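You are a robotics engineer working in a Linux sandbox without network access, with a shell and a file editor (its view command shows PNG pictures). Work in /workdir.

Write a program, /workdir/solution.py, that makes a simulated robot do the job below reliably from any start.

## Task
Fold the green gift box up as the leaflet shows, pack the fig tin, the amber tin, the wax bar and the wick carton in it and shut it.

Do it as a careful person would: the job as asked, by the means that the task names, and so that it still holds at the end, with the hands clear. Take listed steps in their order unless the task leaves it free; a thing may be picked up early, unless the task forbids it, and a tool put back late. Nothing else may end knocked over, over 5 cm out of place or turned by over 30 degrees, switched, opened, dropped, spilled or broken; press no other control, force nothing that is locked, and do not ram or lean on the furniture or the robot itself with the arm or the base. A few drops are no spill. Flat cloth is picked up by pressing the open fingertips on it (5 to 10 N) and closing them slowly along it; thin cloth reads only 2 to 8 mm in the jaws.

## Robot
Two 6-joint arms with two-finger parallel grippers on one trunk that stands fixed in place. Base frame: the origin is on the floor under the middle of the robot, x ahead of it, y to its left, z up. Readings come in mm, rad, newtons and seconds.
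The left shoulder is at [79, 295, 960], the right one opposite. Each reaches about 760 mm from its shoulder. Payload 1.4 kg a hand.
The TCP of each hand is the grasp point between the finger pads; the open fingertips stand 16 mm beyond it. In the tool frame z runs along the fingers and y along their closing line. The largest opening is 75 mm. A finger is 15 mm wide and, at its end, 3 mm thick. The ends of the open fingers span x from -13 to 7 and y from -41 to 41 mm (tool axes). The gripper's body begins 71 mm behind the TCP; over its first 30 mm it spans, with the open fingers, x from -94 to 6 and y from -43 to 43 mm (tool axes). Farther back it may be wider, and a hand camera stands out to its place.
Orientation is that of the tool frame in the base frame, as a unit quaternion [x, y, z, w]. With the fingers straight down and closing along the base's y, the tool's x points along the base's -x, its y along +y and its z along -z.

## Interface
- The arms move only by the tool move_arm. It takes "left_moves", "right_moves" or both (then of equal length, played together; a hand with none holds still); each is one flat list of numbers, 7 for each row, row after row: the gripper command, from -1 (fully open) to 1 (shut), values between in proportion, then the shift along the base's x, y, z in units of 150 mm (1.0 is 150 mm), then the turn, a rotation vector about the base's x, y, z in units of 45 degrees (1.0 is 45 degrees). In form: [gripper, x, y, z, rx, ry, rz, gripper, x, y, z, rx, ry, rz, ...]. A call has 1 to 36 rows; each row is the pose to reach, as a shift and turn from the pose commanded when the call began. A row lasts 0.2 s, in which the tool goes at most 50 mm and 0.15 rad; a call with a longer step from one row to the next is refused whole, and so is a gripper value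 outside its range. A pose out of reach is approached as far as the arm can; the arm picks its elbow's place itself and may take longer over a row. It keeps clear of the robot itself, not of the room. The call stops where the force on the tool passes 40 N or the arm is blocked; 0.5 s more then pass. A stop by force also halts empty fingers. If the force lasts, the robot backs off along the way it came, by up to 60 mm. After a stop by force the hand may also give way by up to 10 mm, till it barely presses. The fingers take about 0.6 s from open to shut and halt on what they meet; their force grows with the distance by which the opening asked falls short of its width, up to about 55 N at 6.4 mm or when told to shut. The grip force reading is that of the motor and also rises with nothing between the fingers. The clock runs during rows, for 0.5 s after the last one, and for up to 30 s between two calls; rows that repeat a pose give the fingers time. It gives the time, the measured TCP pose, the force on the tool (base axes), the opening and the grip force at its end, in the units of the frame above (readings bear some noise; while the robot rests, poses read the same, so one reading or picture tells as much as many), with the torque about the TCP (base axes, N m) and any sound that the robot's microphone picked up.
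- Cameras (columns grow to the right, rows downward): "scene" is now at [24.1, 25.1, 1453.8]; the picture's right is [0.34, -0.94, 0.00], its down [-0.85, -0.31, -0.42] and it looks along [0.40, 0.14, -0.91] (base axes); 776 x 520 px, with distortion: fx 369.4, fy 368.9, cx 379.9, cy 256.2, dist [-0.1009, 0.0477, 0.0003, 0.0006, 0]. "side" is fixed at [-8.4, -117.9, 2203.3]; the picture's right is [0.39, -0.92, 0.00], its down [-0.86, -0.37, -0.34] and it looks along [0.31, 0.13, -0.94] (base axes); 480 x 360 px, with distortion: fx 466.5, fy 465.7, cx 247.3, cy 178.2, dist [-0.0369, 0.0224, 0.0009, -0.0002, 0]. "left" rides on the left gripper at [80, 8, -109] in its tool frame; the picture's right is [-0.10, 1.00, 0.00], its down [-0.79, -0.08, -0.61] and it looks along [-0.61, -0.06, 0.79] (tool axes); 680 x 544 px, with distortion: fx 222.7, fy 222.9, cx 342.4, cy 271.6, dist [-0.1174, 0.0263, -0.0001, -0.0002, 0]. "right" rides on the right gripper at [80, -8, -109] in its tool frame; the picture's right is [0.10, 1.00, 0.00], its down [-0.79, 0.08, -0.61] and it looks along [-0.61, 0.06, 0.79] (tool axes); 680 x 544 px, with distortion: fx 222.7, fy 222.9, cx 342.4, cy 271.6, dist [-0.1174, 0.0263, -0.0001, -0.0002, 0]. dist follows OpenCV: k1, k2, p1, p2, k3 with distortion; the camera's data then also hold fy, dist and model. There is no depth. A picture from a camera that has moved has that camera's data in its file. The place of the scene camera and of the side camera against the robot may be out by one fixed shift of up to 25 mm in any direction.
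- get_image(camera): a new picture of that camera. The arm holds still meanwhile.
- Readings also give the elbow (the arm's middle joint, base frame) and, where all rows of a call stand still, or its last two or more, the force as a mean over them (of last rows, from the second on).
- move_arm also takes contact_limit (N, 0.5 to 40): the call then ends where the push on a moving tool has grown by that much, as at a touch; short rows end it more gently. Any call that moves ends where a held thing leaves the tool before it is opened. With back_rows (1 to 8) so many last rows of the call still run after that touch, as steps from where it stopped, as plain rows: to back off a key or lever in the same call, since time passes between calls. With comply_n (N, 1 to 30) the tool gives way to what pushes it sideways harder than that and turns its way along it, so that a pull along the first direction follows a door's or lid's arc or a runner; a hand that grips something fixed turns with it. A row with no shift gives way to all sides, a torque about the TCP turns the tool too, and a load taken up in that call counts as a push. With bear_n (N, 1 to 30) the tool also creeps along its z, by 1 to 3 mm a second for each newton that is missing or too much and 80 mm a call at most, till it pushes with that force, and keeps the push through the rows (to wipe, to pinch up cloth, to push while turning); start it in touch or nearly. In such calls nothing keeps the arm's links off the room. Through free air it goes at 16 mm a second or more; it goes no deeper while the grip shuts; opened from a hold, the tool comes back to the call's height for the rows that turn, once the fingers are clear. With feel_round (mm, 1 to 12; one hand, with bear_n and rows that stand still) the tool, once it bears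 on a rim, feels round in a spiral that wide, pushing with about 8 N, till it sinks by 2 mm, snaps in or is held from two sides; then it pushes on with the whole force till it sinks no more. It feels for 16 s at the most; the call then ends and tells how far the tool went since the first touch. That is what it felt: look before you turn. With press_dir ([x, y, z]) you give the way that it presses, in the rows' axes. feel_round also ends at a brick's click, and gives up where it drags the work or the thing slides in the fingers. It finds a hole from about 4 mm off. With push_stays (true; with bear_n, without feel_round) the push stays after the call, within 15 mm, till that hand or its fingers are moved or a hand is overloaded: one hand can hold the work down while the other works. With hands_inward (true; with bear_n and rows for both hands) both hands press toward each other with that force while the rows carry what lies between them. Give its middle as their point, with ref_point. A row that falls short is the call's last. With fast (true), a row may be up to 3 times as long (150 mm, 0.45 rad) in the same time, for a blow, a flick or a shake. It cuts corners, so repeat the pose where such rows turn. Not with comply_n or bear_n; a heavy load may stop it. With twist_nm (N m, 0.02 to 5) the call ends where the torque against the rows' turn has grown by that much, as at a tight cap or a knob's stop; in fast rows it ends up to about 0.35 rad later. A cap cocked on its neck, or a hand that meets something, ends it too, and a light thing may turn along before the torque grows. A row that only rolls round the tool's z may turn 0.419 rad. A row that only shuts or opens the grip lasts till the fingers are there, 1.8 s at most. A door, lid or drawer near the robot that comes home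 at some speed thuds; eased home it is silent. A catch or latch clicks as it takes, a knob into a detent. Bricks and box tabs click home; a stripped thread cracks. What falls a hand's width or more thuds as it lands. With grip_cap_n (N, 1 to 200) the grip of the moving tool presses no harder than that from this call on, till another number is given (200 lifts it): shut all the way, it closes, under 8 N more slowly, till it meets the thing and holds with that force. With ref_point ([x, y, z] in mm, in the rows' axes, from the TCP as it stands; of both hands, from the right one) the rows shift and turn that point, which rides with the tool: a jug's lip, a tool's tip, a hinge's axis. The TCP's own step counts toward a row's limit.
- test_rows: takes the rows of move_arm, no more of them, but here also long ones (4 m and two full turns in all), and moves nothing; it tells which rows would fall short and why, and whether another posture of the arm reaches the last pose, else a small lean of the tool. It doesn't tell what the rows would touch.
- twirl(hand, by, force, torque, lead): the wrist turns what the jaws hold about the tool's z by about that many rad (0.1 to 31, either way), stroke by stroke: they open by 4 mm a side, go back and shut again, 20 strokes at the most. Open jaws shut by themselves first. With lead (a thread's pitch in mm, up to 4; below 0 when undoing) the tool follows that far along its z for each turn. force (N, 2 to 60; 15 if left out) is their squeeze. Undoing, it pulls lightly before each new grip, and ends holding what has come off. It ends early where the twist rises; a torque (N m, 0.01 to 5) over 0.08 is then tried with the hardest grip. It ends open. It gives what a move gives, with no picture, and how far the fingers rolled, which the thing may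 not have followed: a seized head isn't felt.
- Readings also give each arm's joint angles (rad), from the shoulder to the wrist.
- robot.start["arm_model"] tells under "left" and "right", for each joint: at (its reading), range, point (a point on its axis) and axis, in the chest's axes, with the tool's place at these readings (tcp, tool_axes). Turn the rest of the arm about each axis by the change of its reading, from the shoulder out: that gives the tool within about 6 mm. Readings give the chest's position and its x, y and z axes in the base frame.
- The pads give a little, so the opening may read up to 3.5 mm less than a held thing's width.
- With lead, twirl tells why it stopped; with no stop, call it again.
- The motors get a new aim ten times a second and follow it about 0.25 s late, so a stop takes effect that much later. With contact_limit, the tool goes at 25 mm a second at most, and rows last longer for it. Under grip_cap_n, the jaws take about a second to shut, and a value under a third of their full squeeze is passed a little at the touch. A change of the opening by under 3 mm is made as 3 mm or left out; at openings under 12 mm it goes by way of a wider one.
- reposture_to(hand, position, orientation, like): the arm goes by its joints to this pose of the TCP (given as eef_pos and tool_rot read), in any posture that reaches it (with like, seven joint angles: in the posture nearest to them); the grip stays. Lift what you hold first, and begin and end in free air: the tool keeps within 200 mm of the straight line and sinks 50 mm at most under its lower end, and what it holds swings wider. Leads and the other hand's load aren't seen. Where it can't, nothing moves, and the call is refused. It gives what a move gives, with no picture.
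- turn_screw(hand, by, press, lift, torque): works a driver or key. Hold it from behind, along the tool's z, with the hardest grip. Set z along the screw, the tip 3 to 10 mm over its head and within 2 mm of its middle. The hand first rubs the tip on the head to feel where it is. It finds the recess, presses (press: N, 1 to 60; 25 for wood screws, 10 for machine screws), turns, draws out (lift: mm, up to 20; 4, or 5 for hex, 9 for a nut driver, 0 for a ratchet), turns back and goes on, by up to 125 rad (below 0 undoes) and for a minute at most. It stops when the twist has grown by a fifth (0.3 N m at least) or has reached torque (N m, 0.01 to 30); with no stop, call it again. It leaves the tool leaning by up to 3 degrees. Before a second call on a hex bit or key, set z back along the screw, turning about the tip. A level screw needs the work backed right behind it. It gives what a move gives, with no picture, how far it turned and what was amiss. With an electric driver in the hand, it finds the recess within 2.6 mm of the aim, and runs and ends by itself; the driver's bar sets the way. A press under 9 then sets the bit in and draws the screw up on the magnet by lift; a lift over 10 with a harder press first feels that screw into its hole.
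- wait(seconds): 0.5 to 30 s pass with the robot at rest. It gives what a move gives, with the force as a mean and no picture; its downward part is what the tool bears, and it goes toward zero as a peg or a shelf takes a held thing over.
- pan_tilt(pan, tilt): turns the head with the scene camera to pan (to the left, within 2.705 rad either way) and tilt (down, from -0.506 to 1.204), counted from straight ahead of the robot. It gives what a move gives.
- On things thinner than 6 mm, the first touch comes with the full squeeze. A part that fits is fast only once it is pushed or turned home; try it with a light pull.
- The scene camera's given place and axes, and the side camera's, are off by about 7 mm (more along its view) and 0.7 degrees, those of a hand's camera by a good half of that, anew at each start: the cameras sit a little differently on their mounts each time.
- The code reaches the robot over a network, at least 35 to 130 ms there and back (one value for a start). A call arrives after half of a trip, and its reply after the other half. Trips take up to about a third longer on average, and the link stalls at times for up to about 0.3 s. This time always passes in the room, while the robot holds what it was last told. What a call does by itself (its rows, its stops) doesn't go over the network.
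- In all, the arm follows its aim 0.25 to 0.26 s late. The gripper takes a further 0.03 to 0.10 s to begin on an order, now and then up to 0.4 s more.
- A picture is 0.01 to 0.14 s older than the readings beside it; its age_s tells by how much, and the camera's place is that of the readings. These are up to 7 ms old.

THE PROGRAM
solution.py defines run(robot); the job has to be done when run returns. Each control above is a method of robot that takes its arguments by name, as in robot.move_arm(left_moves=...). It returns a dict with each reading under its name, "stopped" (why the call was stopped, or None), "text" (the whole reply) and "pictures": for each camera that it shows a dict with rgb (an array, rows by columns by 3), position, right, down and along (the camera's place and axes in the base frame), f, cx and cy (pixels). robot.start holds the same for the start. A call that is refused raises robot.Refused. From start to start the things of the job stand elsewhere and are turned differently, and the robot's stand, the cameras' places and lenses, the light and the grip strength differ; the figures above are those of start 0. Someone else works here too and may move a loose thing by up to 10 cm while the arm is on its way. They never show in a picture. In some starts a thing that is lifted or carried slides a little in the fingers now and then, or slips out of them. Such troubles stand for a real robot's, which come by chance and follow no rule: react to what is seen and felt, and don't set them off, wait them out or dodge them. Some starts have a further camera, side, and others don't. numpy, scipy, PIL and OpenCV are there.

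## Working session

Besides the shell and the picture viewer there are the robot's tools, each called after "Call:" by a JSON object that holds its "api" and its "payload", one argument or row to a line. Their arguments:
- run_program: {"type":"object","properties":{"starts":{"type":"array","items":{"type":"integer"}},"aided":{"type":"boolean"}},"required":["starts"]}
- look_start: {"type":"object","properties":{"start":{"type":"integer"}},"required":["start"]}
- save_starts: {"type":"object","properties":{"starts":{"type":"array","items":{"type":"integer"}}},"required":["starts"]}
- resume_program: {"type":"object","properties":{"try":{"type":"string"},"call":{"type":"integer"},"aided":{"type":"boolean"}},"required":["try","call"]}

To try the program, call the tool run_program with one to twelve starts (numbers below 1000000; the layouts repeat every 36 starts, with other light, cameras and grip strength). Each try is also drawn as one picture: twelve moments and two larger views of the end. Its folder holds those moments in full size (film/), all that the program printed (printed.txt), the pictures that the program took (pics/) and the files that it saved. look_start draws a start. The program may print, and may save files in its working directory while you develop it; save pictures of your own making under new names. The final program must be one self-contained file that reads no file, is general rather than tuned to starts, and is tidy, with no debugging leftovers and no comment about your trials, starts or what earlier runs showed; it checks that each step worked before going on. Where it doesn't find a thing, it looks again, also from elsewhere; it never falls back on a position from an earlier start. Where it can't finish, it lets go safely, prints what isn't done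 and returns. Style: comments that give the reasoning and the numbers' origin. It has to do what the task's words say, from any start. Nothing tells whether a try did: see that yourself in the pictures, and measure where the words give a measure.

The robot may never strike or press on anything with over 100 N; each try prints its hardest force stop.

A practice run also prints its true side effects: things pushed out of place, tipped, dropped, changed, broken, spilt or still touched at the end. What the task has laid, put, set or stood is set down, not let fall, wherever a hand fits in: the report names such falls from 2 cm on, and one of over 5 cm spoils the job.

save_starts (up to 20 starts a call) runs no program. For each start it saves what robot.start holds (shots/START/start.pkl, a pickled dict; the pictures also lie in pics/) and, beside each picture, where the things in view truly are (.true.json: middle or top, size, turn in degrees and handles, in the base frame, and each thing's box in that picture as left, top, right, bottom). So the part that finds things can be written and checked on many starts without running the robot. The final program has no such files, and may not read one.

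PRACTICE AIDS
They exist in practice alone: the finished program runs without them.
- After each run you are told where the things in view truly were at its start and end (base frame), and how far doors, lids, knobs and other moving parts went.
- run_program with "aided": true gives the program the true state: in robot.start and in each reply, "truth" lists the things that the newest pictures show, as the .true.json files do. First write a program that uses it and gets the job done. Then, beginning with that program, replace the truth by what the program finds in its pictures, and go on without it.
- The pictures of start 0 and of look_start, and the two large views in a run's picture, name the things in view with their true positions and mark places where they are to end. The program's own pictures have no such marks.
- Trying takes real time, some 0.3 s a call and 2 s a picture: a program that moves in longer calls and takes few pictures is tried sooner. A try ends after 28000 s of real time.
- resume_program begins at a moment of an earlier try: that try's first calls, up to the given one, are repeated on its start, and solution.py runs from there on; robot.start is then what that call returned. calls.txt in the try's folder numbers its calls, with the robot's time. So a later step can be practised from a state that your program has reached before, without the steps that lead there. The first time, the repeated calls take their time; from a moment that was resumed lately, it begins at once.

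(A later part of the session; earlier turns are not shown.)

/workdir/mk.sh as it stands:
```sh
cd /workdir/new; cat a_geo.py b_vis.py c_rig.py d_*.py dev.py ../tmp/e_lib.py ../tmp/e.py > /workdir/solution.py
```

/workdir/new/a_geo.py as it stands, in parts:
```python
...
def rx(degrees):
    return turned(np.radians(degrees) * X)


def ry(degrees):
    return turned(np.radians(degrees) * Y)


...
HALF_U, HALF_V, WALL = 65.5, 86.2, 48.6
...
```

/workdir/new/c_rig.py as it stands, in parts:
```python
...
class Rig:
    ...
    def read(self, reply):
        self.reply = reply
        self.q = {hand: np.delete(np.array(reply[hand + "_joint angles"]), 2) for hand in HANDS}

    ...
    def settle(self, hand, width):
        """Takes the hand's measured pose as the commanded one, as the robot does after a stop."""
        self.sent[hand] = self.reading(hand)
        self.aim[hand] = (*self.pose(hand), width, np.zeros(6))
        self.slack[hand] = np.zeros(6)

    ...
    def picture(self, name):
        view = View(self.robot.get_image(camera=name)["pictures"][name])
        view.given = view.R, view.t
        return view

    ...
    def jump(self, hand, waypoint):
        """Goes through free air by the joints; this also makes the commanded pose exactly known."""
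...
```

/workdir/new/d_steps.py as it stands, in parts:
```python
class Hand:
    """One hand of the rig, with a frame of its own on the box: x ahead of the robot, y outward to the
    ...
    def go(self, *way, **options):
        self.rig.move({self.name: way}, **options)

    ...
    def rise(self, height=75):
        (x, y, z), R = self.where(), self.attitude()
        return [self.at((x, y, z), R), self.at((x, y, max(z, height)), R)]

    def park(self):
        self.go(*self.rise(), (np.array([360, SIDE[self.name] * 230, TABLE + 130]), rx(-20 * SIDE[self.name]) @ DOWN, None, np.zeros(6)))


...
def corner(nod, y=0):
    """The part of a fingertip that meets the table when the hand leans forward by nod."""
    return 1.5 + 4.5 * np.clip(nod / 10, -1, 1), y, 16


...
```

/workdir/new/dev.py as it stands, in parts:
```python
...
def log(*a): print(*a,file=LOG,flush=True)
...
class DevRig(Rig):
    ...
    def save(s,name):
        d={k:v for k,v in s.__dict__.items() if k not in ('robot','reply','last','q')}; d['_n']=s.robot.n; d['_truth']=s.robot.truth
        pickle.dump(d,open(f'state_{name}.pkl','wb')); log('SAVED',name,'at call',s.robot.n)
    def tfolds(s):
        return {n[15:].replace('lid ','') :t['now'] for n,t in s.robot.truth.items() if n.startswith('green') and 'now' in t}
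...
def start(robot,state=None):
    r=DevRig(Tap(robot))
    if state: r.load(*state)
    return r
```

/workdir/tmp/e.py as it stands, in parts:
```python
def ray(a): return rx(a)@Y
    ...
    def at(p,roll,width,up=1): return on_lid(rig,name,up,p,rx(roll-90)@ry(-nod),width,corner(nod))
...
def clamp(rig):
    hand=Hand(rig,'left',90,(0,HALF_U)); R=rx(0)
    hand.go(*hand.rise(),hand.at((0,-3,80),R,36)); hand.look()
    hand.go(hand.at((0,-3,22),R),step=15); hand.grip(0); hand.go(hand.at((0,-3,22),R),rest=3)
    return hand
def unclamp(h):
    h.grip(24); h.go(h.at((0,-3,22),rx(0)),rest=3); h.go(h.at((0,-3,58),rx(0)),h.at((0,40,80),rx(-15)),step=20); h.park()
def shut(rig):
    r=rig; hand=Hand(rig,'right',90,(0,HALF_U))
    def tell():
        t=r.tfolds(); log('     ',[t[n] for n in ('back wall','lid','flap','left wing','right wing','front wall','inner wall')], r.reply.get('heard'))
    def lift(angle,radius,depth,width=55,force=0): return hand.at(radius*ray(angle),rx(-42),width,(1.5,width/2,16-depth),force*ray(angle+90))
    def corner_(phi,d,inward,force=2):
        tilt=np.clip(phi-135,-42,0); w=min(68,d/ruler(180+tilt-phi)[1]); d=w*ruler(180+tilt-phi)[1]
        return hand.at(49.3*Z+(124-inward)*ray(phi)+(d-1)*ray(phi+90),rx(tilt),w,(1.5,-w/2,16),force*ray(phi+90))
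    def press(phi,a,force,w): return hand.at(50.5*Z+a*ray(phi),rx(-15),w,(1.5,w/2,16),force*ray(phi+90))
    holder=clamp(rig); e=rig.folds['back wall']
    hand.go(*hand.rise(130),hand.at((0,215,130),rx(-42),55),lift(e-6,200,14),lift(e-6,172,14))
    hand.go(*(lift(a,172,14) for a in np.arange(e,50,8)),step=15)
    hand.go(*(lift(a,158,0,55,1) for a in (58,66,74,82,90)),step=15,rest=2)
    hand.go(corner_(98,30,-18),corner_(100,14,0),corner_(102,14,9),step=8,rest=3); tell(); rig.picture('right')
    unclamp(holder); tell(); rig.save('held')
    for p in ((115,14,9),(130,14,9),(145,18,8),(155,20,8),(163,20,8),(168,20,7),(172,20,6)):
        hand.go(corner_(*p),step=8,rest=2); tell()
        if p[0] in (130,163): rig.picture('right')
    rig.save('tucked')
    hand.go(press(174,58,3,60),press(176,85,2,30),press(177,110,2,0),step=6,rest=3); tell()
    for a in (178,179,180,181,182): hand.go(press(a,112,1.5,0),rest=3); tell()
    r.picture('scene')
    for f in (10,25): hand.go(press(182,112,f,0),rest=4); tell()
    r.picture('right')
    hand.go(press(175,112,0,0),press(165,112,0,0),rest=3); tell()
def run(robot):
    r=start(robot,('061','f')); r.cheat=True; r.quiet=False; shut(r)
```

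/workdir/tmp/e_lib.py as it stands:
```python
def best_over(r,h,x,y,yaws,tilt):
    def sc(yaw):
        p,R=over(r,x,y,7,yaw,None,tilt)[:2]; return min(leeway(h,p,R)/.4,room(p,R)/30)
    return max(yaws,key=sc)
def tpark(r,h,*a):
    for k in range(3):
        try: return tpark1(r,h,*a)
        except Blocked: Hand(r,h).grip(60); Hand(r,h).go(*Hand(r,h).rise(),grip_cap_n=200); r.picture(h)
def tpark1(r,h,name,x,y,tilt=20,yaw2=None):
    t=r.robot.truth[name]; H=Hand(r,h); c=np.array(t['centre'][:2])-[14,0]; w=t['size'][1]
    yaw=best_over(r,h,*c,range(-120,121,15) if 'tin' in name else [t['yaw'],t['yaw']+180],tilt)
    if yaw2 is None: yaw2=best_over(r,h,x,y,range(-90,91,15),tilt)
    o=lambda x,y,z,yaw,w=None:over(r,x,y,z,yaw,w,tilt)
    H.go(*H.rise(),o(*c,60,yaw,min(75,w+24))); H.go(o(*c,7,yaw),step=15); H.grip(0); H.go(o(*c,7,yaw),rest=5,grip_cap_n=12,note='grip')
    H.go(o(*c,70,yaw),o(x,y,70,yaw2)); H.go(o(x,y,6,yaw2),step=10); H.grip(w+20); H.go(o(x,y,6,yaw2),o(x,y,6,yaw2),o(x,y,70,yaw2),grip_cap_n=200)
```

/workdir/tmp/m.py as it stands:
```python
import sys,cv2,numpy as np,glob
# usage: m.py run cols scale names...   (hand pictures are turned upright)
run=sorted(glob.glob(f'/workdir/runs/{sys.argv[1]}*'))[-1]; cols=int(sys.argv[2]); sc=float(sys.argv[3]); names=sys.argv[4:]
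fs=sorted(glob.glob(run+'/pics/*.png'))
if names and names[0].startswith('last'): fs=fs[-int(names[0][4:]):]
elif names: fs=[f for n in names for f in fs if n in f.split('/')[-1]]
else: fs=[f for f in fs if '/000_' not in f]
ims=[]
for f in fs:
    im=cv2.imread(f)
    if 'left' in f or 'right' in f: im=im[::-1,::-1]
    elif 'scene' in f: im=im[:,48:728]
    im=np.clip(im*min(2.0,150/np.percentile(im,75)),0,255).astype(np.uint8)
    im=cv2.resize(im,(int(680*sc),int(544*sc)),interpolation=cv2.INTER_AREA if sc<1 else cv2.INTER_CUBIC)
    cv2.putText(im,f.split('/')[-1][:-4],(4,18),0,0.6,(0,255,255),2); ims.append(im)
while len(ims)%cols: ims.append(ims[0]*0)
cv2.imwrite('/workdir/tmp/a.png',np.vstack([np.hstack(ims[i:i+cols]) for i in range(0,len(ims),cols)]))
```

```bash
cd /workdir; ./L 0 140
```

```text
308  l [-63 0 80] is [-60 -3 78] F [-3 -4 1] w36.1 g0  
   look 309 left  171/247 moved [1.1 0.9 0.1] box [372 24] -88.4 off [-12.1 0.4 -1.0] 0.6 
310  l [-62 0 22] is [-60 -0 22] F [1 -1 2] w36.1 g0  
311  l [-62 0 22] is [-61 -0 21] F [1 1 1] w7.2 g58  iw=91 BOX[383 22 741 -89 0]
312  r [202 -0 52] is [202 -3 51] F [1 1 2] w55.3 g0  f=91
313  r [158 0 129] is [160 -2 122] F [0 -0 -2] w55.3 g1  f=86 l=2
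314  r [45 -0 176] is [45 -2 175] F [3 -5 -0] w55.3 g0  bw=85 l=8
315  r [37 0 154] is [30 -4 159] F [2 -3 1] w19.6 g1  bw=90 f=96 l=15
      [90.5, 14.8, 95.6, 95.3, 86.7, 89.7, 91.1] None
317  l [-62 0 22] is [-61 -1 21] F [-0 -1 2] w24.1 g0  
318  l [-105 0 80] is [-106 0 76] F [1 3 0] w24.1 g0  
319  l [-200 -8 116] is [-199 -8 113] F [0 1 -2] w24.1 g0  
      [90.5, 14.9, 95.7, 95.3, 86.7, 89.4, 90.7] None
SAVED held at call 319
320  r [14 0 145] is [7 -3 149] F [3 -5 1] w19.6 g1  f=99 l=28
      [90.5, 27.6, 99.2, 95.3, 86.7, 89.4, 90.7] None
321  r [-9 -0 128] is [-12 -3 135] F [5 -5 2] w19.6 g1  f=103 l=39
      [90.5, 39.1, 103.4, 95.3, 86.5, 89.4, 90.7] None
323  r [-24 -0 102] is [-13 -3 119] F [7 -4 6] w29.8 g2  f=126 BOX[383 26 741 -89 0]
      [90.5, 39.3, 125.6, 95.3, 85.8, 89.4, 90.7] None
324  r [-24 -0 81] is [-9 -4 101] F [-0 3 12] w47.3 g2  rw=85
      [90.5, 39.3, 125.0, 95.3, 85.2, 89.4, 90.7] None
325  r [-17 -0 65] is [-1 -3 79] F [1 0 6] w68.2 g1  f=117 BOX[383 29 741 -89 0]
      [90.5, 38.7, 117.1, 95.3, 84.7, 89.4, 90.7] None
327  r [-18 -0 61] is [1 -4 74] F [1 0 9] w68.2 g2  f=122
      [90.5, 39.0, 121.6, 95.3, 84.6, 89.4, 90.7] None
328  r [-19 -0 57] is [2 -4 73] F [5 -3 10] w68.2 g2  
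      [90.5, 39.1, 122.1, 95.3, 84.4, 89.4, 90.7] None
SAVED tucked at call 328
329  r [-44 -0 56] is [-38 0 50] F [4 -3 2] w4.9 g14  bw=37 f=172 l=72 lw=91 BOX[383 171 783 -89 35]
      [36.8, 72.5, 172.0, 90.7, 84.3, 89.4, 90.7] None
330  r [-46 -0 54] is [-43 1 51] F [2 -1 2] w4.9 g14  l=70 BOX[383 177 781 -89 34]
      [37.1, 69.9, 172.0, 90.7, 84.3, 89.4, 90.7] None
331  r [-46 -0 52] is [-44 1 50] F [2 -2 3] w4.9 g15  BOX[384 179 781 -89 34]
      [37.3, 69.2, 172.0, 90.7, 84.3, 89.4, 90.7] None
332  r [-46 0 50] is [-44 2 48] F [2 -2 3] w4.9 g14  l=73 BOX[384 177 784 -89 37]
      [37.4, 72.6, 172.0, 90.7, 84.3, 89.4, 90.7] None
333  r [-46 -0 49] is [-44 2 48] F [2 -2 5] w4.9 g14  
      [37.4, 72.9, 172.0, 90.7, 84.3, 89.4, 90.7] None
334  r [-46 -0 47] is [-44 2 47] F [-0 2 6] w4.9 g14  
      [37.4, 72.9, 172.0, 90.7, 84.3, 89.4, 90.7] None
336  r [-46 -0 47] is [-41 3 45] F [0 -0 14] w4.9 g15  
      [37.4, 73.0, 172.0, 90.7, 84.3, 89.4, 90.7] None
337  r [-46 -0 47] is [-37 1 39] F [3 -4 26] w4.9 g15  BOX[381 174 783 -87 38]
      [37.4, 73.0, 172.0, 90.7, 84.3, 89.4, 90.7] None
339  r [-43 0 79] is [-43 2 73] F [0 -0 -2] w4.9 g14  l=42 BOX[378 184 754 -88 8]
      [37.2, 42.5, 172.0, 90.6, 84.3, 89.4, 90.7] None
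```

```bash
cd /workdir; python3 - <<'EOF'
s=open('tmp/e.py').read()
s=s[:s.index('def run(robot)')]+'''def run(robot):
    r=start(robot,('062','creased')); r.cheat=True; r.quiet=True; r.robot.n=320; r.settle('right',56); r.jump('right',r.at((200,0,140),rx(0))); r.picture('scene'); shut(r)
'''
s=s.replace("[t[n] for n in","[t.get(n) for n in")
open('tmp/e.py','w').write(s)
EOF
sh mk.sh
```

```text
(no output)
```

Call:
{"api": "resume_program", "payload": {
  "try": "062_start13",
  "call": 320,
  "aided": true
}}

```text
start 13: the program ran to its end; ended at 669 s after 34 calls; force stops 0; side effects: gift lid is still touched; picture: runs/066_start13/film.png
truly, at the start (base frame, mm): green gift box middle [398.0, -27.0, 741.0], turned -88.0 degrees; fig tin middle [269.0, -210.0, 749.0], turned -6.0 degrees; green gift box inside top [400.0, -27.0, 742.0], turned -88.0 degrees; amber tin middle [400.0, -235.0, 749.0], turned 120.0 degrees; wax bar middle [327.0, 194.0, 749.0], turned -88.0 degrees; wick carton middle [246.0, 240.0, 749.0], turned -96.0 degrees; green gift box right side middle [403.0, -138.0, 741.0], turned to -0.0 degrees (shut 90.0, open 0.0); green gift box right front ear middle [311.0, -141.0, 741.0], turned to -0.0 degrees (shut 90.0, open 0.0); green gift box left side middle [394.0, 83.0, 741.0], turned to -0.0 degrees (shut 90.0, open 0.0); green gift box left front ear middle [302.0, 80.0, 741.0], turned to -0.0 degrees (shut 90.0, open 0.0); green gift box right back ear middle [492.0, -134.0, 741.0], turned to 0.0 degrees (shut 90.0, open 0.0); green gift box front wall middle [308.0, -31.0, 741.0], turned to -0.0 degrees (shut 90.0, open 0.0); green gift box left back ear middle [483.0, 87.0, 741.0], turned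 to 0.0 degrees (shut 90.0, open 0.0); green gift box wall top middle [281.0, -32.0, 741.0], turned to -0.0 degrees (shut 90.0, open 0.0); green gift box inner wall middle [254.0, -33.0, 741.0], turned to -0.0 degrees (shut 90.0, open 0.0); green gift box back wall middle [488.0, -24.0, 741.0], turned to -0.0 degrees (shut 90.0, open 0.0)
truly, at the end (base frame, mm): green gift box middle [384.0, 56.0, 741.0], turned -178.0 degrees; fig tin middle [578.0, -306.0, 749.0], turned -156.0 degrees; green gift box inside top [384.0, 55.0, 742.0], turned -178.0 degrees; amber tin middle [639.0, -252.0, 749.0], turned 136.0 degrees; wax bar middle [344.0, 374.0, 749.0], turned 90.0 degrees; wick carton middle [284.0, 451.0, 749.0], turned -106.0 degrees; green gift box lid middle [385.0, 46.0, 807.0], turned to 77.3 degrees (shut 90.0, open 0.0); green gift box lid flap middle [381.0, 123.0, 834.0], turned to -9.5 degrees (shut 90.0, open 0.0); green gift box wall top middle [382.0, 119.0, 790.0], turned to 88.8 degrees (shut 90.0, open 0.0); green gift box inner wall middle [382.0, 116.0, 766.0], turned to 90.4 degrees (shut 90.0, open 0.0); green gift box right lid wing middle [304.0, 51.0, 791.0], turned to 96.6 degrees (shut 90.0, open 0.0); green gift box left lid wing middle [465.0, 58.0, 791.0], turned to 95.3 degrees (shut 90.0, open 0.0); green gift box front wall middle [381.0, 122.0, 766.0], turned to 89.4 degrees (shut 90.0, open 0.0); green gift box back wall middle [387.0, -11.0, 766.0], turned to 86.0 degrees (shut 90.0, open 0.0); green gift box right side middle [299.0, 53.0, 766.0], turned to 91.5 degrees (shut 90.0, open 0.0); green gift box right back ear middle [328.0, -9.0, 765.0], turned to 89.5 degrees (shut 90.0, open 0.0)
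truly, parts that move: green gift box right side turns from 90 (shut) to 0 (open) degrees: -0 at the start, -0 to 91.5 on the way, 91.5 at the end; green gift box right front ear turns from 90 (shut) to 0 (open) degrees: -0 at the start, -0 to 89.7 on the way, 89.6 at the end; green gift box left side turns from 90 (shut) to 0 (open) degrees: -0 at the start, -0 to 89.2 on the way, 89.2 at the end; green gift box left front ear turns from 90 (shut) to 0 (open) degrees: -0 at the start, -0 to -0 on the way, -0 at the end; green gift box right back ear turns from 90 (shut) to 0 (open) degrees: 0 at the start, 0 to 90.2 on the way, 89.5 at the end; green gift box front wall turns from 90 (shut) to 0 (open) degrees: -0 at the start, -0 to 90.2 on the way, 89.4 at the end; green gift box left back ear turns from 90 (shut) to 0 (open) degrees: 0 at the start, 0 to 90 on the way, 90 at the end; green gift box wall top turns from 90 (shut) to 0 (open) degrees: -0 at the start, -0 to 89.7 on the way, 88.8 at the end
```

```bash
cd /workdir; ./L 0 140
```

```text
   look 324 left  168/248 moved [2.0 1.1 0.2] box [372 24] -88.4 off [-11.3 0.3 -1.1] 0.6 
      [20.7, 12.8, 93.2, 95.3, 96.8, 89.5, 91.0] None
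      [90.5, 12.9, 93.3, 95.3, 96.8, 89.4, 90.3] None
SAVED held at call 334
      [90.5, 25.8, 95.8, 95.3, 96.7, 89.4, 90.3] None
      [90.5, 42.1, 96.2, 95.3, 96.7, 89.4, 90.3] None
      [90.5, 57.9, 93.4, 95.3, 96.7, 89.4, 90.3] None
      [90.4, 71.0, 85.7, 95.3, 96.7, 89.4, 90.3] None
      [88.1, 82.9, 61.1, 95.2, 96.7, 89.4, 90.3] None
      [88.0, 83.0, 60.8, 95.2, 96.7, 89.4, 90.3] None
      [87.8, 84.3, 56.1, 95.2, 96.7, 89.4, 90.3] None
SAVED tucked at call 343
      [90.5, 84.5, 46.1, 95.2, 96.7, 89.4, 90.4] None
      [90.5, 84.6, 45.7, 95.2, 96.7, 89.4, 90.4] None
      [90.5, 85.5, 38.8, 95.2, 96.7, 89.4, 90.4] None
      [90.5, 85.7, 37.1, 95.2, 96.7, 89.4, 90.4] None
      [90.5, 85.8, 36.3, 95.2, 96.7, 89.4, 90.4] None
      [90.5, 86.3, 30.7, 95.2, 96.7, 89.4, 90.4] None
      [90.5, 88.3, 2.3, 95.2, 96.7, 89.4, 90.4] None
      [87.8, 96.0, -70.7, 95.5, 96.5, 89.3, 90.4] None
      [86.0, 77.3, -9.5, 95.3, 96.6, 89.4, 90.4] None
```

```bash
cd /workdir; python3 tmp/m.py 066 3 0.75 right
```

```text
(no output)
```

View /workdir/tmp/a.png

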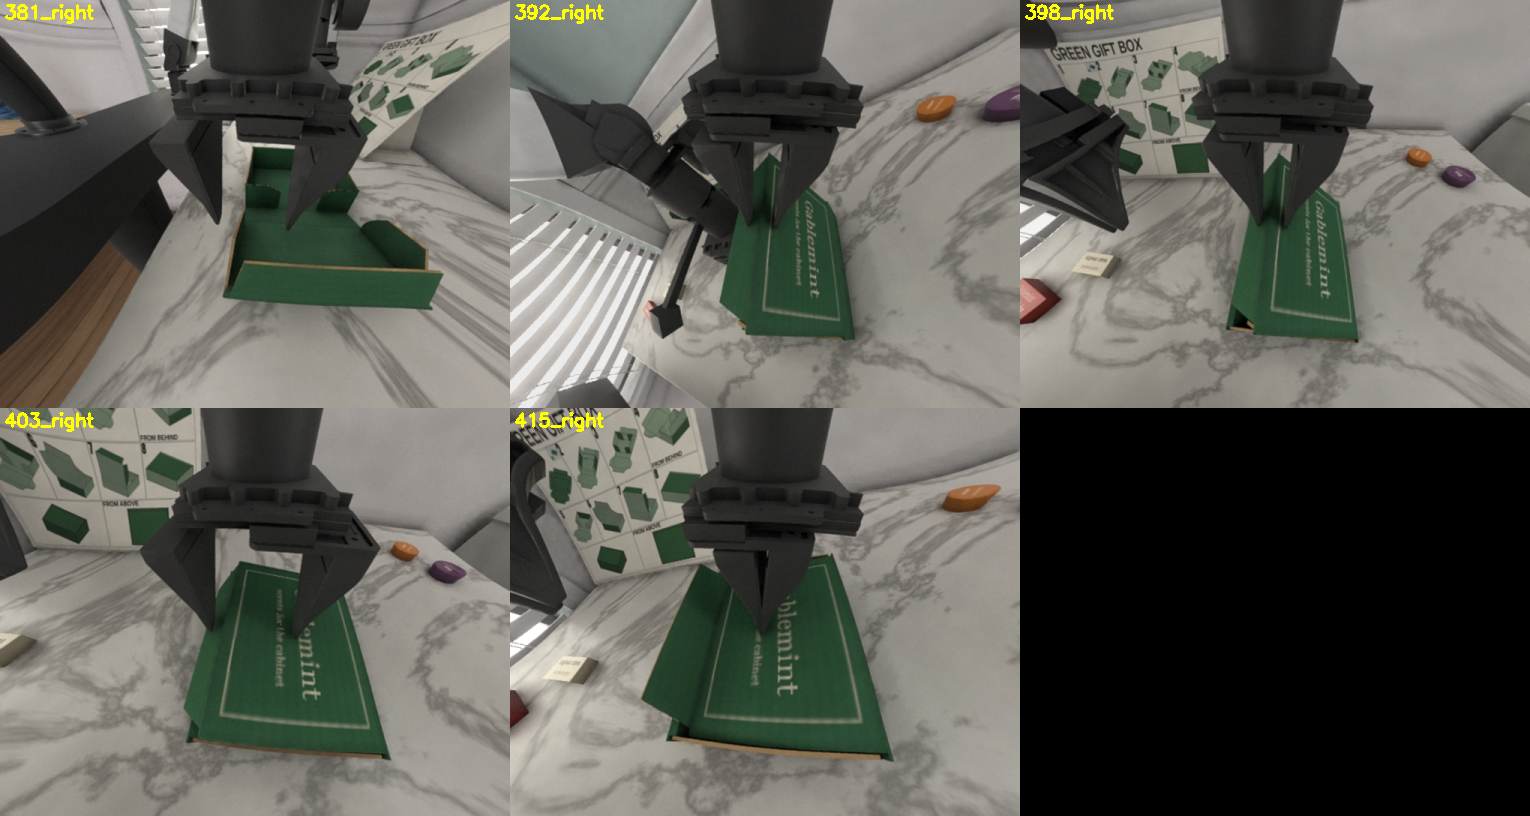

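```bash
cd /workdir; python3 - <<'EOF'
s=open('tmp/e.py').read()
s=s.replace("def corner_(phi,d,inward,force=2):","def corner_(phi,d,inward,force=0):")
s=s.replace("tilt=np.clip(phi-135,-42,0)","tilt=np.clip(phi-135,-42,6)")
s=s.replace("((115,14,9),(130,14,9),(145,18,8),(155,20,8),(163,20,8),(168,20,7),(172,20,6))","((115,14,9),(130,16,10),(143,22,13),(153,25,15),(160,25,15),(166,22,13),(171,16,9))")
s=s.replace("if p[0] in (130,163)","if p[0] in (160,171)").replace("rig.save('held')","rig.save('held'); r.quiet=False")
s=s.replace("hand.go(press(174,58,3,60),press(176,85,2,30),press(177,110,2,0),step=6,rest=3); tell()","hand.go(press(174,60,2,62),step=6,rest=2); tell(); hand.go(press(176,85,2,30),press(177,110,2,0),step=6,rest=3); tell()")
open('tmp/e.py','w').write(s)
EOF
sh mk.sh; ./D | tail -3
```

```text
dry: moves 0 leeway 9.00 room 999Traceback (most recent call last):
  File "/workdir/./D", line 18, in <module>
    try: run(None)
         ~~~^^^^^^
  File "<string>", line 65, in run
  File "<string>", line 58, in settle
  File "<string>", line 48, in reading
AttributeError: 'D2' object has no attribute 'reply'
```

Call:
{"api": "resume_program", "payload": {
  "try": "062_start13",
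  "call": 320,
  "aided": true
}}

```text
start 13: the program ran to its end; ended at 670 s after 35 calls; force stops 0; side effects: gift lid is still touched; picture: runs/067_start13/film.png
truly, at the start (base frame, mm): green gift box middle [398.0, -27.0, 741.0], turned -88.0 degrees; fig tin middle [269.0, -210.0, 749.0], turned -6.0 degrees; green gift box inside top [400.0, -27.0, 742.0], turned -88.0 degrees; amber tin middle [400.0, -235.0, 749.0], turned 120.0 degrees; wax bar middle [327.0, 194.0, 749.0], turned -88.0 degrees; wick carton middle [246.0, 240.0, 749.0], turned -96.0 degrees; green gift box right side middle [403.0, -138.0, 741.0], turned to -0.0 degrees (shut 90.0, open 0.0); green gift box right front ear middle [311.0, -141.0, 741.0], turned to -0.0 degrees (shut 90.0, open 0.0); green gift box left side middle [394.0, 83.0, 741.0], turned to -0.0 degrees (shut 90.0, open 0.0); green gift box left front ear middle [302.0, 80.0, 741.0], turned to -0.0 degrees (shut 90.0, open 0.0); green gift box right back ear middle [492.0, -134.0, 741.0], turned to 0.0 degrees (shut 90.0, open 0.0); green gift box front wall middle [308.0, -31.0, 741.0], turned to -0.0 degrees (shut 90.0, open 0.0); green gift box left back ear middle [483.0, 87.0, 741.0], turned to 0.0 degrees (shut 90.0, open 0.0); green gift box wall top middle [281.0, -32.0, 741.0], turned to -0.0 degrees (shut 90.0, open 0.0); green gift box inner wall middle [254.0, -33.0, 741.0], turned to -0.0 degrees (shut 90.0, open 0.0); green gift box back wall middle [488.0, -24.0, 741.0], turned to -0.0 degrees (shut 90.0, open 0.0)
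truly, at the end (base frame, mm): green gift box middle [385.0, 47.0, 741.0], turned -178.0 degrees; fig tin middle [578.0, -306.0, 749.0], turned -156.0 degrees; green gift box inside top [385.0, 45.0, 742.0], turned -178.0 degrees; amber tin middle [639.0, -252.0, 749.0], turned 136.0 degrees; wax bar middle [344.0, 374.0, 749.0], turned 90.0 degrees; wick carton middle [284.0, 451.0, 749.0], turned -106.0 degrees; green gift box lid middle [385.0, 37.0, 806.0], turned to 78.6 degrees (shut 90.0, open 0.0); green gift box lid flap middle [383.0, 114.0, 830.0], turned to -9.6 degrees (shut 90.0, open 0.0); green gift box wall top middle [383.0, 110.0, 790.0], turned to 89.1 degrees (shut 90.0, open 0.0); green gift box inner wall middle [383.0, 106.0, 766.0], turned to 90.1 degrees (shut 90.0, open 0.0); green gift box front wall middle [383.0, 112.0, 766.0], turned to 89.4 degrees (shut 90.0, open 0.0); green gift box right lid wing middle [305.0, 42.0, 789.0], turned to 96.6 degrees (shut 90.0, open 0.0); green gift box left lid wing middle [465.0, 47.0, 789.0], turned to 95.3 degrees (shut 90.0, open 0.0); green gift box back wall middle [387.0, -21.0, 766.0], turned to 86.2 degrees (shut 90.0, open 0.0); green gift box right side middle [299.0, 44.0, 766.0], turned to 91.5 degrees (shut 90.0, open 0.0); green gift box left side middle [471.0, 49.0, 766.0], turned to 89.8 degrees (shut 90.0, open 0.0)
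truly, parts that move: green gift box right side turns from 90 (shut) to 0 (open) degrees: -0 at the start, -0 to 91.5 on the way, 91.5 at the end; green gift box right front ear turns from 90 (shut) to 0 (open) degrees: -0 at the start, -0 to 89.6 on the way, 89.6 at the end; green gift box left side turns from 90 (shut) to 0 (open) degrees: -0 at the start, -0 to 89.8 on the way, 89.8 at the end; green gift box left front ear turns from 90 (shut) to 0 (open) degrees: -0 at the start, -0 to -0 on the way, -0 at the end; green gift box right back ear turns from 90 (shut) to 0 (open) degrees: 0 at the start, 0 to 90.2 on the way, 90.1 at the end; green gift box front wall turns from 90 (shut) to 0 (open) degrees: -0 at the start, -0 to 90 on the way, 89.4 at the end; green gift box left back ear turns from 90 (shut) to 0 (open) degrees: 0 at the start, 0 to 90 on the way, 90 at the end; green gift box wall top turns from 90 (shut) to 0 (open) degrees: -0 at the start, -0 to 90.2 on the way, 89.1 at the end
```

```bash
cd /workdir; ./L 0 140
```

```text
   look 324 left  169/248 moved [2.0 1.1 0.2] box [372 24] -88.4 off [-11.3 0.3 -1.1] 0.6 
      [20.7, 10.6, 96.5, 95.3, 96.8, 89.5, 90.4] None
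      [90.5, 10.7, 96.9, 95.3, 96.8, 89.4, 90.0] None
SAVED held at call 334
335  r [14 0 145] is [11 -1 153] F [2 -4 1] w19.4 g1  bw=90 f=104 l=23 BOX[383 26 741 -89 0]
      [90.5, 22.6, 103.9, 95.3, 96.7, 89.4, 90.0] None
336  r [-8 0 126] is [-13 -0 133] F [5 -6 0] w23.0 g1  f=110 l=38
      [90.5, 37.6, 110.4, 95.3, 96.7, 89.4, 90.0] None
LIMIT right -0.02
337  r [-20 -0 101] is [-33 7 103] F [7 -7 -1] w33.4 g1  f=106 l=56 BOX[390 27 741 -90 0]
      [90.5, 56.5, 106.1, 95.3, 96.7, 89.4, 90.0] None
LIMIT right 0.02
338  r [-20 -0 80] is [-23 -0 80] F [-3 3 1] w46.2 g1  f=95 l=69 BOX[383 12 741 -89 0]
      [90.4, 68.8, 95.2, 95.3, 96.7, 89.4, 90.0] None
339  r [-17 0 67] is [-18 -1 73] F [-7 6 3] w57.4 g1  bw=86 f=82 l=76 BOX[383 10 741 -89 0]
      [85.9, 75.7, 82.3, 95.3, 96.7, 89.4, 90.0] None
341  r [-15 0 59] is [-18 -0 71] F [-7 5 5] w64.8 g0  
      [85.8, 76.0, 81.3, 95.1, 96.7, 89.4, 90.0] None
342  r [-20 -0 56] is [-20 -3 70] F [3 -3 4] w61.9 g1  f=80
      [87.1, 75.5, 79.8, 95.1, 96.7, 89.4, 90.0] None
SAVED tucked at call 343
344  r [-24 -0 65] is [-18 -3 80] F [-2 4 8] w61.8 g0  f=78
      [86.0, 76.8, 77.8, 95.1, 96.7, 89.4, 90.0] None
345  r [-44 -0 56] is [-40 -1 60] F [6 -5 3] w0.0 g45  bw=90 f=48 l=84 BOX[385 45 741 -88 0]
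      [90.5, 84.3, 47.7, 95.1, 96.7, 89.4, 90.1] None
346  r [-46 -0 54] is [-40 -1 59] F [6 -5 4] w0.0 g44  f=45
      [90.5, 84.7, 44.9, 95.1, 96.7, 89.4, 90.1] None
347  r [-46 0 52] is [-40 -0 58] F [2 0 5] w0.0 g44  f=40
      [90.5, 85.3, 40.5, 95.1, 96.7, 89.4, 90.1] None
348  r [-46 -0 50] is [-40 -1 57] F [3 -0 6] w0.0 g44  f=35 l=86
      [90.5, 85.9, 34.9, 95.1, 96.7, 89.4, 90.1] None
349  r [-46 0 49] is [-40 -1 57] F [2 0 7] w0.0 g44  
      [90.6, 86.0, 34.0, 95.1, 96.7, 89.4, 90.1] None
350  r [-46 -0 47] is [-40 -1 56] F [1 1 7] w0.0 g45  f=30
      [90.5, 86.4, 29.7, 95.1, 96.7, 89.4, 90.1] None
352  r [-46 -0 47] is [-39 -1 51] F [-1 3 14] w0.0 g44  f=1 l=89
      [90.2, 88.6, 1.2, 95.1, 96.7, 89.4, 90.1] None
353  r [-46 -0 47] is [-36 -4 40] F [1 1 25] w0.0 g45  bw=88 f=-70 l=96
      [87.7, 96.0, -70.5, 95.3, 96.6, 89.3, 90.1] None
355  r [-43 0 79] is [-38 -1 76] F [-0 0 -2] w0.0 g44  bw=86 f=-10 l=79 BOX[385 47 741 -88 0]
      [86.2, 78.6, -9.6, 95.3, 96.6, 89.4, 90.1] None
```

```bash
cd /workdir; python3 - <<'EOF'
s=open('tmp/e.py').read()
s=s[:s.index('def shut')]+'''def shut(rig):
    r=rig; hand=Hand(rig,'right',90,(0,HALF_U))
    def tell():
        t=r.tfolds(); log('     ',[t.get(n) for n in ('back wall','lid','flap','left wing','right wing','front wall','inner wall')], r.reply.get('heard'))
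    def lift(angle,radius,depth,width=55,force=0): return hand.at(radius*ray(angle),rx(-42),width,(1.5,width/2,16-depth),force*ray(angle+90))
    def press(phi,a,tilt,w,force=0): return hand.at(49.3*Z+a*ray(phi)+1.2*ray(phi-90),rx(tilt),w,(1.5,w/2,16),force*ray(phi+90))
    def block(back,width): return holder.at((0,-4.5,45.5)+back*ray(55),rx(-35),width)
    holder=clamp(rig); e=rig.folds['back wall']
    hand.go(*hand.rise(130),hand.at((0,215,130),rx(-42),55),lift(e-6,200,14),lift(e-6,172,14))
    hand.go(*(lift(a,172,14) for a in np.arange(e,50,8)),step=15)
    hand.go(*(lift(a,150,0,55,1) for a in (58,66,74,82,90)),step=15,rest=2)
    hand.go(press(98,101,-42,50),press(101,97,-42,26),press(103,95,-42,26),step=8,rest=3); tell()
    unclamp(holder); rig.save('held'); r.quiet=False
    hand.go(press(115,95,-30,26),press(132,95,-15,26),step=8)
    hand.go(press(138,97,-30,12),press(143,99,-42,0),step=8)
    holder.go(block(60,26)); holder.go(block(0,26),step=12); holder.go(block(0,15),rest=2)
    for a in (153,160,166,171): hand.go(press(a,100,-42,0,1),step=8,rest=2)
    rig.picture('left'); rig.save('tucked')
    holder.go(block(20,15),block(70,15),step=8); holder.park()
    for a in (174,176,178,179,180,181,182): hand.go(press(a,110,-42,0,1),rest=3); tell()
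    r.picture('scene')
    for f in (10,25): hand.go(press(182,110,-42,0,f),rest=4); tell()
    r.picture('right')
    hand.go(press(175,110,-42,0),press(165,110,-42,0),rest=3); tell()
'''+s[s.index('def run(robot)'):]
open('tmp/e.py','w').write(s)
s=open('D').read()
s=s.replace("    def tfolds(s)","    def settle(s,*a): pass\n    def jump(s,h,w): s.aim[h]=(*w[:2],*s.aim[h][2:])\n    reply={}\n    def tfolds(s)")
open('D','w').write(s)
EOF
sh mk.sh; ./D | tail -3
```

```text
dry: moves 31 leeway 0.28 room 65
```

Call:
{"api": "resume_program", "payload": {
  "try": "062_start13",
  "call": 320,
  "aided": true
}}

```text
start 13: the program ran to its end; ended at 678 s after 38 calls; force stops 0; side effects: none; picture: runs/068_start13/film.png
truly, at the start (base frame, mm): green gift box middle [398.0, -27.0, 741.0], turned -88.0 degrees; fig tin middle [269.0, -210.0, 749.0], turned -6.0 degrees; green gift box inside top [400.0, -27.0, 742.0], turned -88.0 degrees; amber tin middle [400.0, -235.0, 749.0], turned 120.0 degrees; wax bar middle [327.0, 194.0, 749.0], turned -88.0 degrees; wick carton middle [246.0, 240.0, 749.0], turned -96.0 degrees; green gift box right side middle [403.0, -138.0, 741.0], turned to -0.0 degrees (shut 90.0, open 0.0); green gift box right front ear middle [311.0, -141.0, 741.0], turned to -0.0 degrees (shut 90.0, open 0.0); green gift box left side middle [394.0, 83.0, 741.0], turned to -0.0 degrees (shut 90.0, open 0.0); green gift box left front ear middle [302.0, 80.0, 741.0], turned to -0.0 degrees (shut 90.0, open 0.0); green gift box right back ear middle [492.0, -134.0, 741.0], turned to 0.0 degrees (shut 90.0, open 0.0); green gift box front wall middle [308.0, -31.0, 741.0], turned to -0.0 degrees (shut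 90.0, open 0.0); green gift box left back ear middle [483.0, 87.0, 741.0], turned to 0.0 degrees (shut 90.0, open 0.0); green gift box wall top middle [281.0, -32.0, 741.0], turned to -0.0 degrees (shut 90.0, open 0.0); green gift box inner wall middle [254.0, -33.0, 741.0], turned to -0.0 degrees (shut 90.0, open 0.0); green gift box back wall middle [488.0, -24.0, 741.0], turned to -0.0 degrees (shut 90.0, open 0.0)
truly, at the end (base frame, mm): green gift box middle [384.0, 287.0, 751.0], turned 177.0 degrees; fig tin middle [578.0, -306.0, 749.0], turned -156.0 degrees; green gift box inside top [384.0, 286.0, 752.0], turned 177.0 degrees; amber tin middle [639.0, -252.0, 749.0], turned 136.0 degrees; wax bar middle [344.0, 374.0, 749.0], turned 90.0 degrees; wick carton middle [284.0, 451.0, 749.0], turned -106.0 degrees; green gift box lid flap middle [376.0, 122.0, 870.0], turned to 104.3 degrees (shut 90.0, open 0.0); green gift box lid middle [377.0, 142.0, 814.0], turned to 18.7 degrees (shut 90.0, open 0.0); green gift box right lid wing middle [297.0, 158.0, 828.0], turned to 96.7 degrees (shut 90.0, open 0.0); green gift box right back ear middle [322.0, 224.0, 765.0], turned to 89.2 degrees (shut 90.0, open 0.0); green gift box back wall middle [380.0, 202.0, 754.0], turned to 40.8 degrees (shut 90.0, open 0.0); green gift box left lid wing middle [458.0, 150.0, 828.0], turned to 95.2 degrees (shut 90.0, open 0.0); green gift box left back ear middle [441.0, 218.0, 766.0], turned to 89.1 degrees (shut 90.0, open 0.0); green gift box wall top middle [387.0, 342.0, 809.0], turned to 89.0 degrees (shut 90.0, open 0.0); green gift box right side middle [298.0, 288.0, 776.0], turned to 91.5 degrees (shut 90.0, open 0.0); green gift box inner wall middle [387.0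, 342.0, 785.0], turned to 90.2 degrees (shut 90.0, open 0.0)
truly, parts that move: green gift box right side turns from 90 (shut) to 0 (open) degrees: -0 at the start, -0 to 91.5 on the way, 91.5 at the end; green gift box right front ear turns from 90 (shut) to 0 (open) degrees: -0 at the start, -0 to 89.6 on the way, 89.6 at the end; green gift box left side turns from 90 (shut) to 0 (open) degrees: -0 at the start, -0 to 89.2 on the way, 89.2 at the end; green gift box left front ear turns from 90 (shut) to 0 (open) degrees: -0 at the start, -0 to -0 on the way, -0 at the end; green gift box right back ear turns from 90 (shut) to 0 (open) degrees: 0 at the start, 0 to 90.2 on the way, 89.2 at the end; green gift box front wall turns from 90 (shut) to 0 (open) degrees: -0 at the start, -0 to 90 on the way, 89.4 at the end; green gift box left back ear turns from 90 (shut) to 0 (open) degrees: 0 at the start, 0 to 90 on the way, 89.1 at the end; green gift box wall top turns from 90 (shut) to 0 (open) degrees: -0 at the start, -0 to 90.1 on the way, 89 at the end
```

```bash
cd /workdir; ./L 0 140
```

```text
   look 324 left  169/248 moved [2.0 1.1 -0.0] box [372 24] -88.4 off [-11.3 0.3 -1.1] 0.6 
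      [20.7, 9.1, 104.6, 95.3, 96.8, 89.7, 90.5] None
SAVED held at call 333
334  r [-10 0 124] is [-13 1 132] F [5 -7 0] w26.2 g1  bw=90 f=108 l=38 BOX[384 27 741 -89 0]
335  r [-13 0 110] is [-15 4 123] F [0 1 3] w2.3 g58  f=172 l=4 BOX[387 210 741 -90 0]
336  l [-95 -0 95] is [-98 -1 87] F [1 1 2] w27.2 g0  bw=45
337  l [-61 0 46] is [-63 -2 49] F [-4 -3 4] w27.2 g0  bw=39 l=22 BOX[388 208 751 -90 9]
338  l [-61 0 46] is [-62 -2 48] F [-3 -1 4] w15.0 g0  
339  r [-23 0 96] is [-20 4 100] F [5 -3 4] w2.3 g58  l=37 BOX[387 220 768 -89 25]
340  r [-28 0 85] is [-26 4 91] F [4 -1 4] w2.3 g58  l=47 BOX[386 223 779 -89 35]
341  r [-31 -0 75] is [-29 2 87] F [5 2 8] w2.3 g58  l=49 BOX[386 223 782 -89 38]
342  r [-33 0 66] is [-29 3 86] F [9 -5 10] w2.5 g58  BOX[385 225 782 -89 39]
SAVED tucked at call 343
344  l [-101 -0 103] is [-103 -0 99] F [1 -0 -3] w15.0 g0  l=46 BOX[380 236 782 -88 39]
345  l [-201 -8 116] is [-199 -10 113] F [0 0 -1] w15.0 g0  
346  r [-44 -0 62] is [-52 3 82] F [3 -1 6] w2.5 g58  BOX[380 252 782 -88 39]
      [38.8, 45.4, 172.0, 95.3, 96.7, 89.4, 90.2] None
347  r [-44 -0 58] is [-54 3 81] F [3 0 6] w2.5 g58  l=45 BOX[379 255 783 -88 39]
      [38.8, 44.6, 172.0, 95.3, 96.7, 89.4, 90.2] None
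348  r [-44 0 54] is [-54 3 81] F [3 0 8] w2.5 g58  
      [38.8, 44.2, 172.0, 95.3, 96.7, 89.4, 90.2] None
349  r [-44 -0 52] is [-54 3 79] F [4 -2 8] w2.5 g58  
      [38.8, 44.0, 172.0, 95.3, 96.7, 89.4, 90.2] None
350  r [-44 0 50] is [-56 3 78] F [3 1 8] w2.5 g58  l=43 BOX[379 260 783 -87 39]
      [38.8, 42.9, 172.0, 95.3, 96.7, 89.4, 90.2] None
351  r [-45 0 49] is [-56 3 77] F [3 1 9] w2.5 g58  
      [38.8, 42.6, 172.0, 95.3, 96.7, 89.4, 90.2] None
352  r [-44 -0 47] is [-56 3 77] F [3 0 9] w2.5 g58  
      [38.8, 42.3, 172.0, 95.3, 96.7, 89.4, 90.2] None
354  r [-44 -0 47] is [-47 0 52] F [2 1 9] w4.9 g58  l=28 BOX[377 269 783 -87 39]
      [38.8, 27.6, 172.0, 95.3, 96.7, 89.4, 90.2] None
    STOP 355 row 4 (right hand): the held thing left the tool; the comma
356  r [-44 -0 47] is [-21 -15 -1] F [-2 3 14] w0.0 g44  bw=41 f=104 l=19 lbe=89 rbe=89 BOX[384 287 751 -93 9]
      [40.8, 18.7, 104.3, 95.2, 96.7, 89.4, 90.2] None
358  r [-40 0 79] is [-34 -4 69] F [-1 1 -2] w0.0 g43  
      [40.8, 18.7, 104.3, 95.2, 96.7, 89.4, 90.2] None
```

```bash
cd /workdir; python3 - <<'EOF'
s=open('tmp/e.py').read()
s=s.replace("hand.go(press(138,97,-30,12),press(143,99,-42,0),step=8)","hand.go(press(137,95,-28,32),press(145,95,-50,32),step=8,rest=2); hand.go(press(147,98,-48,0),step=5,rest=3)")
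s=s.replace("press(a,100,-42,0,1),step=8","press(a,100,-45,0,1),step=8")
open('tmp/e.py','w').write(s)
EOF
sh mk.sh; ./D | tail -3
```

```text
dry: moves 32 leeway 0.28 room 65
```

Call:
{"api": "resume_program", "payload": {
  "try": "062_start13",
  "call": 320,
  "aided": true
}}

```text
start 13: the program ran to its end; ended at 679 s after 38 calls; force stops 0; side effects: gift lid is still touched; picture: runs/069_start13/film.png
truly, at the start (base frame, mm): green gift box middle [398.0, -27.0, 741.0], turned -88.0 degrees; fig tin middle [269.0, -210.0, 749.0], turned -6.0 degrees; green gift box inside top [400.0, -27.0, 742.0], turned -88.0 degrees; amber tin middle [400.0, -235.0, 749.0], turned 120.0 degrees; wax bar middle [327.0, 194.0, 749.0], turned -88.0 degrees; wick carton middle [246.0, 240.0, 749.0], turned -96.0 degrees; green gift box right side middle [403.0, -138.0, 741.0], turned to -0.0 degrees (shut 90.0, open 0.0); green gift box right front ear middle [311.0, -141.0, 741.0], turned to -0.0 degrees (shut 90.0, open 0.0); green gift box left side middle [394.0, 83.0, 741.0], turned to -0.0 degrees (shut 90.0, open 0.0); green gift box left front ear middle [302.0, 80.0, 741.0], turned to -0.0 degrees (shut 90.0, open 0.0); green gift box right back ear middle [492.0, -134.0, 741.0], turned to 0.0 degrees (shut 90.0, open 0.0); green gift box front wall middle [308.0, -31.0, 741.0], turned to -0.0 degrees (shut 90.0, open 0.0); green gift box left back ear middle [483.0, 87.0, 741.0], turned to 0.0 degrees (shut 90.0, open 0.0); green gift box wall top middle [281.0, -32.0, 741.0], turned to -0.0 degrees (shut 90.0, open 0.0); green gift box inner wall middle [254.0, -33.0, 741.0], turned to -0.0 degrees (shut 90.0, open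 0.0); green gift box back wall middle [488.0, -24.0, 741.0], turned to -0.0 degrees (shut 90.0, open 0.0)
truly, at the end (base frame, mm): green gift box middle [383.0, 65.0, 741.0], turned -177.0 degrees; fig tin middle [578.0, -306.0, 749.0], turned -156.0 degrees; green gift box inside top [383.0, 63.0, 742.0], turned -177.0 degrees; amber tin middle [639.0, -252.0, 749.0], turned 136.0 degrees; wax bar middle [344.0, 374.0, 749.0], turned 90.0 degrees; wick carton middle [284.0, 451.0, 749.0], turned -106.0 degrees; green gift box lid middle [384.0, 52.0, 812.0], turned to 73.4 degrees (shut 90.0, open 0.0); green gift box lid flap middle [380.0, 127.0, 844.0], turned to -9.3 degrees (shut 90.0, open 0.0); green gift box wall top middle [380.0, 128.0, 790.0], turned to 88.8 degrees (shut 90.0, open 0.0); green gift box back wall middle [386.0, -3.0, 766.0], turned to 85.4 degrees (shut 90.0, open 0.0); green gift box right lid wing middle [303.0, 58.0, 796.0], turned to 96.6 degrees (shut 90.0, open 0.0); green gift box left lid wing middle [464.0, 65.0, 796.0], turned to 95.3 degrees (shut 90.0, open 0.0); green gift box inner wall middle [380.0, 124.0, 766.0], turned to 90.3 degrees (shut 90.0, open 0.0); green gift box front wall middle [380.0, 130.0, 766.0], turned to 89.4 degrees (shut 90.0, open 0.0); green gift box right back ear middle [327.0, -1.0, 765.0], turned to 89.5 degrees (shut 90.0, open 0.0); green gift box left back ear middle [445.0, 4.0, 765.0], turned to 89.3 degrees (shut 90.0, open 0.0)
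truly, parts that move: green gift box right side turns from 90 (shut) to 0 (open) degrees: -0 at the start, -0 to 91.5 on the way, 91.5 at the end; green gift box right front ear turns from 90 (shut) to 0 (open) degrees: -0 at the start, -0 to 91 on the way, 89.6 at the end; green gift box left side turns from 90 (shut) to 0 (open) degrees: -0 at the start, -0 to 89.2 on the way, 89.2 at the end; green gift box left front ear turns from 90 (shut) to 0 (open) degrees: -0 at the start, -0 to -0 on the way, -0 at the end; green gift box right back ear turns from 90 (shut) to 0 (open) degrees: 0 at the start, 0 to 90.2 on the way, 89.5 at the end; green gift box front wall turns from 90 (shut) to 0 (open) degrees: -0 at the start, -0 to 90.6 on the way, 89.4 at the end; green gift box left back ear turns from 90 (shut) to 0 (open) degrees: 0 at the start, 0 to 90.1 on the way, 89.3 at the end; green gift box wall top turns from 90 (shut) to 0 (open) degrees: -0 at the start, -0 to 89.9 on the way, 88.8 at the end
```

```bash
cd /workdir; ./L 0 140
```

```text
   look 324 left  168/249 moved [2.1 0.9 -0.0] box [372 24] -88.4 off [-11.3 0.3 -1.1] 0.6 
      [20.7, 8.7, 105.4, 95.3, 96.8, 90.0, 90.8] None
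SAVED held at call 333
334  r [-10 -0 124] is [-13 0 132] F [3 -5 0] w26.2 g1  bw=90 f=108 l=37 BOX[383 28 741 -89 0]
335  r [-22 0 117] is [-22 1 120] F [-1 1 1] w32.1 g0  f=86 l=53
336  r [-16 -0 104] is [-16 -0 105] F [1 -3 2] w0.0 g40  l=45 BOX[383 51 741 -88 0]
337  l [-95 0 95] is [-97 -1 88] F [-1 -0 2] w27.2 g0  
338  l [-61 -0 46] is [-71 -2 58] F [-10 -3 13] w27.0 g0  f=97
339  l [-61 -0 46] is [-62 -4 41] F [-3 -1 4] w14.8 g0  f=100
340  r [-23 0 96] is [-22 -1 101] F [5 -5 3] w0.0 g40  f=109 l=49
341  r [-28 -0 85] is [-30 -0 91] F [2 0 3] w0.0 g39  f=124 l=58
342  r [-31 -0 75] is [-33 0 86] F [3 -1 5] w0.0 g40  f=130 l=63
343  r [-33 0 66] is [-34 0 84] F [5 -1 9] w0.0 g39  
SAVED tucked at call 344
345  l [-101 -0 103] is [-102 1 99] F [1 -0 -2] w14.8 g0  f=80 l=74 BOX[384 55 741 -88 0]
346  l [-200 -8 116] is [-199 -10 113] F [2 1 -1] w14.8 g0  
347  r [-44 0 62] is [-44 -0 64] F [3 -3 2] w0.0 g40  f=65 l=81 BOX[383 61 741 -88 0]
      [90.5, 80.6, 64.6, 95.3, 96.7, 89.4, 90.3] None
348  r [-44 -0 58] is [-45 -0 64] F [3 -2 3] w0.0 g40  f=62
      [90.5, 81.2, 62.4, 95.3, 96.7, 89.4, 90.3] None
349  r [-44 0 54] is [-46 0 61] F [2 -1 4] w0.0 g39  f=54 l=83
      [90.5, 83.1, 54.4, 95.3, 96.7, 89.4, 90.3] None
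350  r [-44 -0 52] is [-45 -0 60] F [2 -1 5] w0.0 g39  f=52
      [90.5, 83.5, 52.0, 95.3, 96.7, 89.4, 90.3] None
351  r [-45 -0 50] is [-46 -1 59] F [2 -0 5] w0.0 g40  f=47
      [90.5, 84.4, 46.7, 95.3, 96.7, 89.4, 90.3] None
352  r [-45 -0 49] is [-46 0 59] F [3 -0 6] w0.0 g40  f=44 l=85
      [90.5, 84.8, 43.9, 95.3, 96.7, 89.4, 90.3] None
353  r [-44 -0 47] is [-47 0 58] F [2 0 6] w0.0 g40  f=41
      [90.5, 85.2, 40.9, 95.3, 96.7, 89.4, 90.3] None
355  r [-44 -0 47] is [-47 -1 52] F [2 -1 12] w0.0 g39  f=6 l=88
      [90.3, 88.2, 6.1, 95.3, 96.7, 89.4, 90.3] None
356  r [-44 -0 47] is [-42 -5 41] F [2 -0 24] w0.0 g40  bw=88 f=-71 l=96
      [87.8, 96.0, -70.6, 95.4, 96.7, 89.3, 90.3] None
358  r [-40 0 79] is [-41 -1 80] F [-0 -0 -2] w0.0 g39  bw=85 f=-9 l=73 BOX[383 65 741 -87 0]
      [85.4, 73.4, -9.3, 95.3, 96.6, 89.4, 90.3] None
```

```bash
cd /workdir; python3 - <<'EOF'
s=open('tmp/e.py').read()
s=s[:s.index('def shut')]+'''def shut(rig):
    r=rig; hand=Hand(rig,'right',90,(0,HALF_U))
    def tell():
        t=r.tfolds(); log('     ',[t.get(n) for n in ('back wall','lid','flap','left wing','right wing','front wall','inner wall')], r.reply.get('heard'))
    def lift(angle,radius,depth,tilt,width=72,force=0): return hand.at(radius*ray(angle),rx(tilt),width,(1.5,width/2,16-depth),force*ray(angle+90))
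    def press(phi,a,tilt,w,force=0.7):
        nod=np.interp(phi,(110,150),(0,18))
        return hand.at(49.3*Z+a*ray(phi)+1.2*ray(phi-90),rx(tilt)@ry(-nod),w,corner(nod,w/2),force*ray(phi+90))
    holder=clamp(rig); e=rig.folds['back wall']
    hand.go(*hand.rise(130),hand.at((0,215,130),rx(-42),72),lift(e-6,200,14,-42),lift(e-6,172,14,-42))
    hand.go(*(lift(a,172,14,-42) for a in np.arange(e,50,8)),step=15)
    hand.go(*(lift(a,d,0,t,75,1) for a,d,t in ((58,150,-45),(66,138,-50),(74,126,-55),(82,116,-58),(90,114,-58))),step=15,rest=2)
    hand.go(press(98,65,-58,75),press(102,62,-56,60),step=8,rest=3); tell(); r.picture('right')
    unclamp(holder); rig.save('held'); r.quiet=False
    hand.go(*(press(a,62,a-158,60) for a in (115,130,145)),step=8); r.picture('right')
    for a,w in ((152,54),(158,50),(164,50),(169,50)): hand.go(press(a,62,a-158,w),step=6,rest=2)
    rig.picture('right'); rig.save('tucked')
    hand.go(press(170,62,8,64),press(172,62,-15,64,2),step=6,rest=2)
    for a in (175,178,180,182): hand.go(press(a,62,-15,64,3),rest=3); tell()
    r.picture('scene')
    for f in (10,25): hand.go(press(182,62,-15,64,f),rest=4); tell()
    hand.go(press(182,62,5,64,25),rest=4); tell()
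    r.picture('right')
    hand.go(press(175,62,-15,64),press(165,62,-15,64),rest=3); tell()
'''+s[s.index('def run(robot)'):]
open('tmp/e.py','w').write(s)
EOF
sh mk.sh; ./D | tail -8
```

```text
dry: moves 24 leeway 0.28 room 77
```

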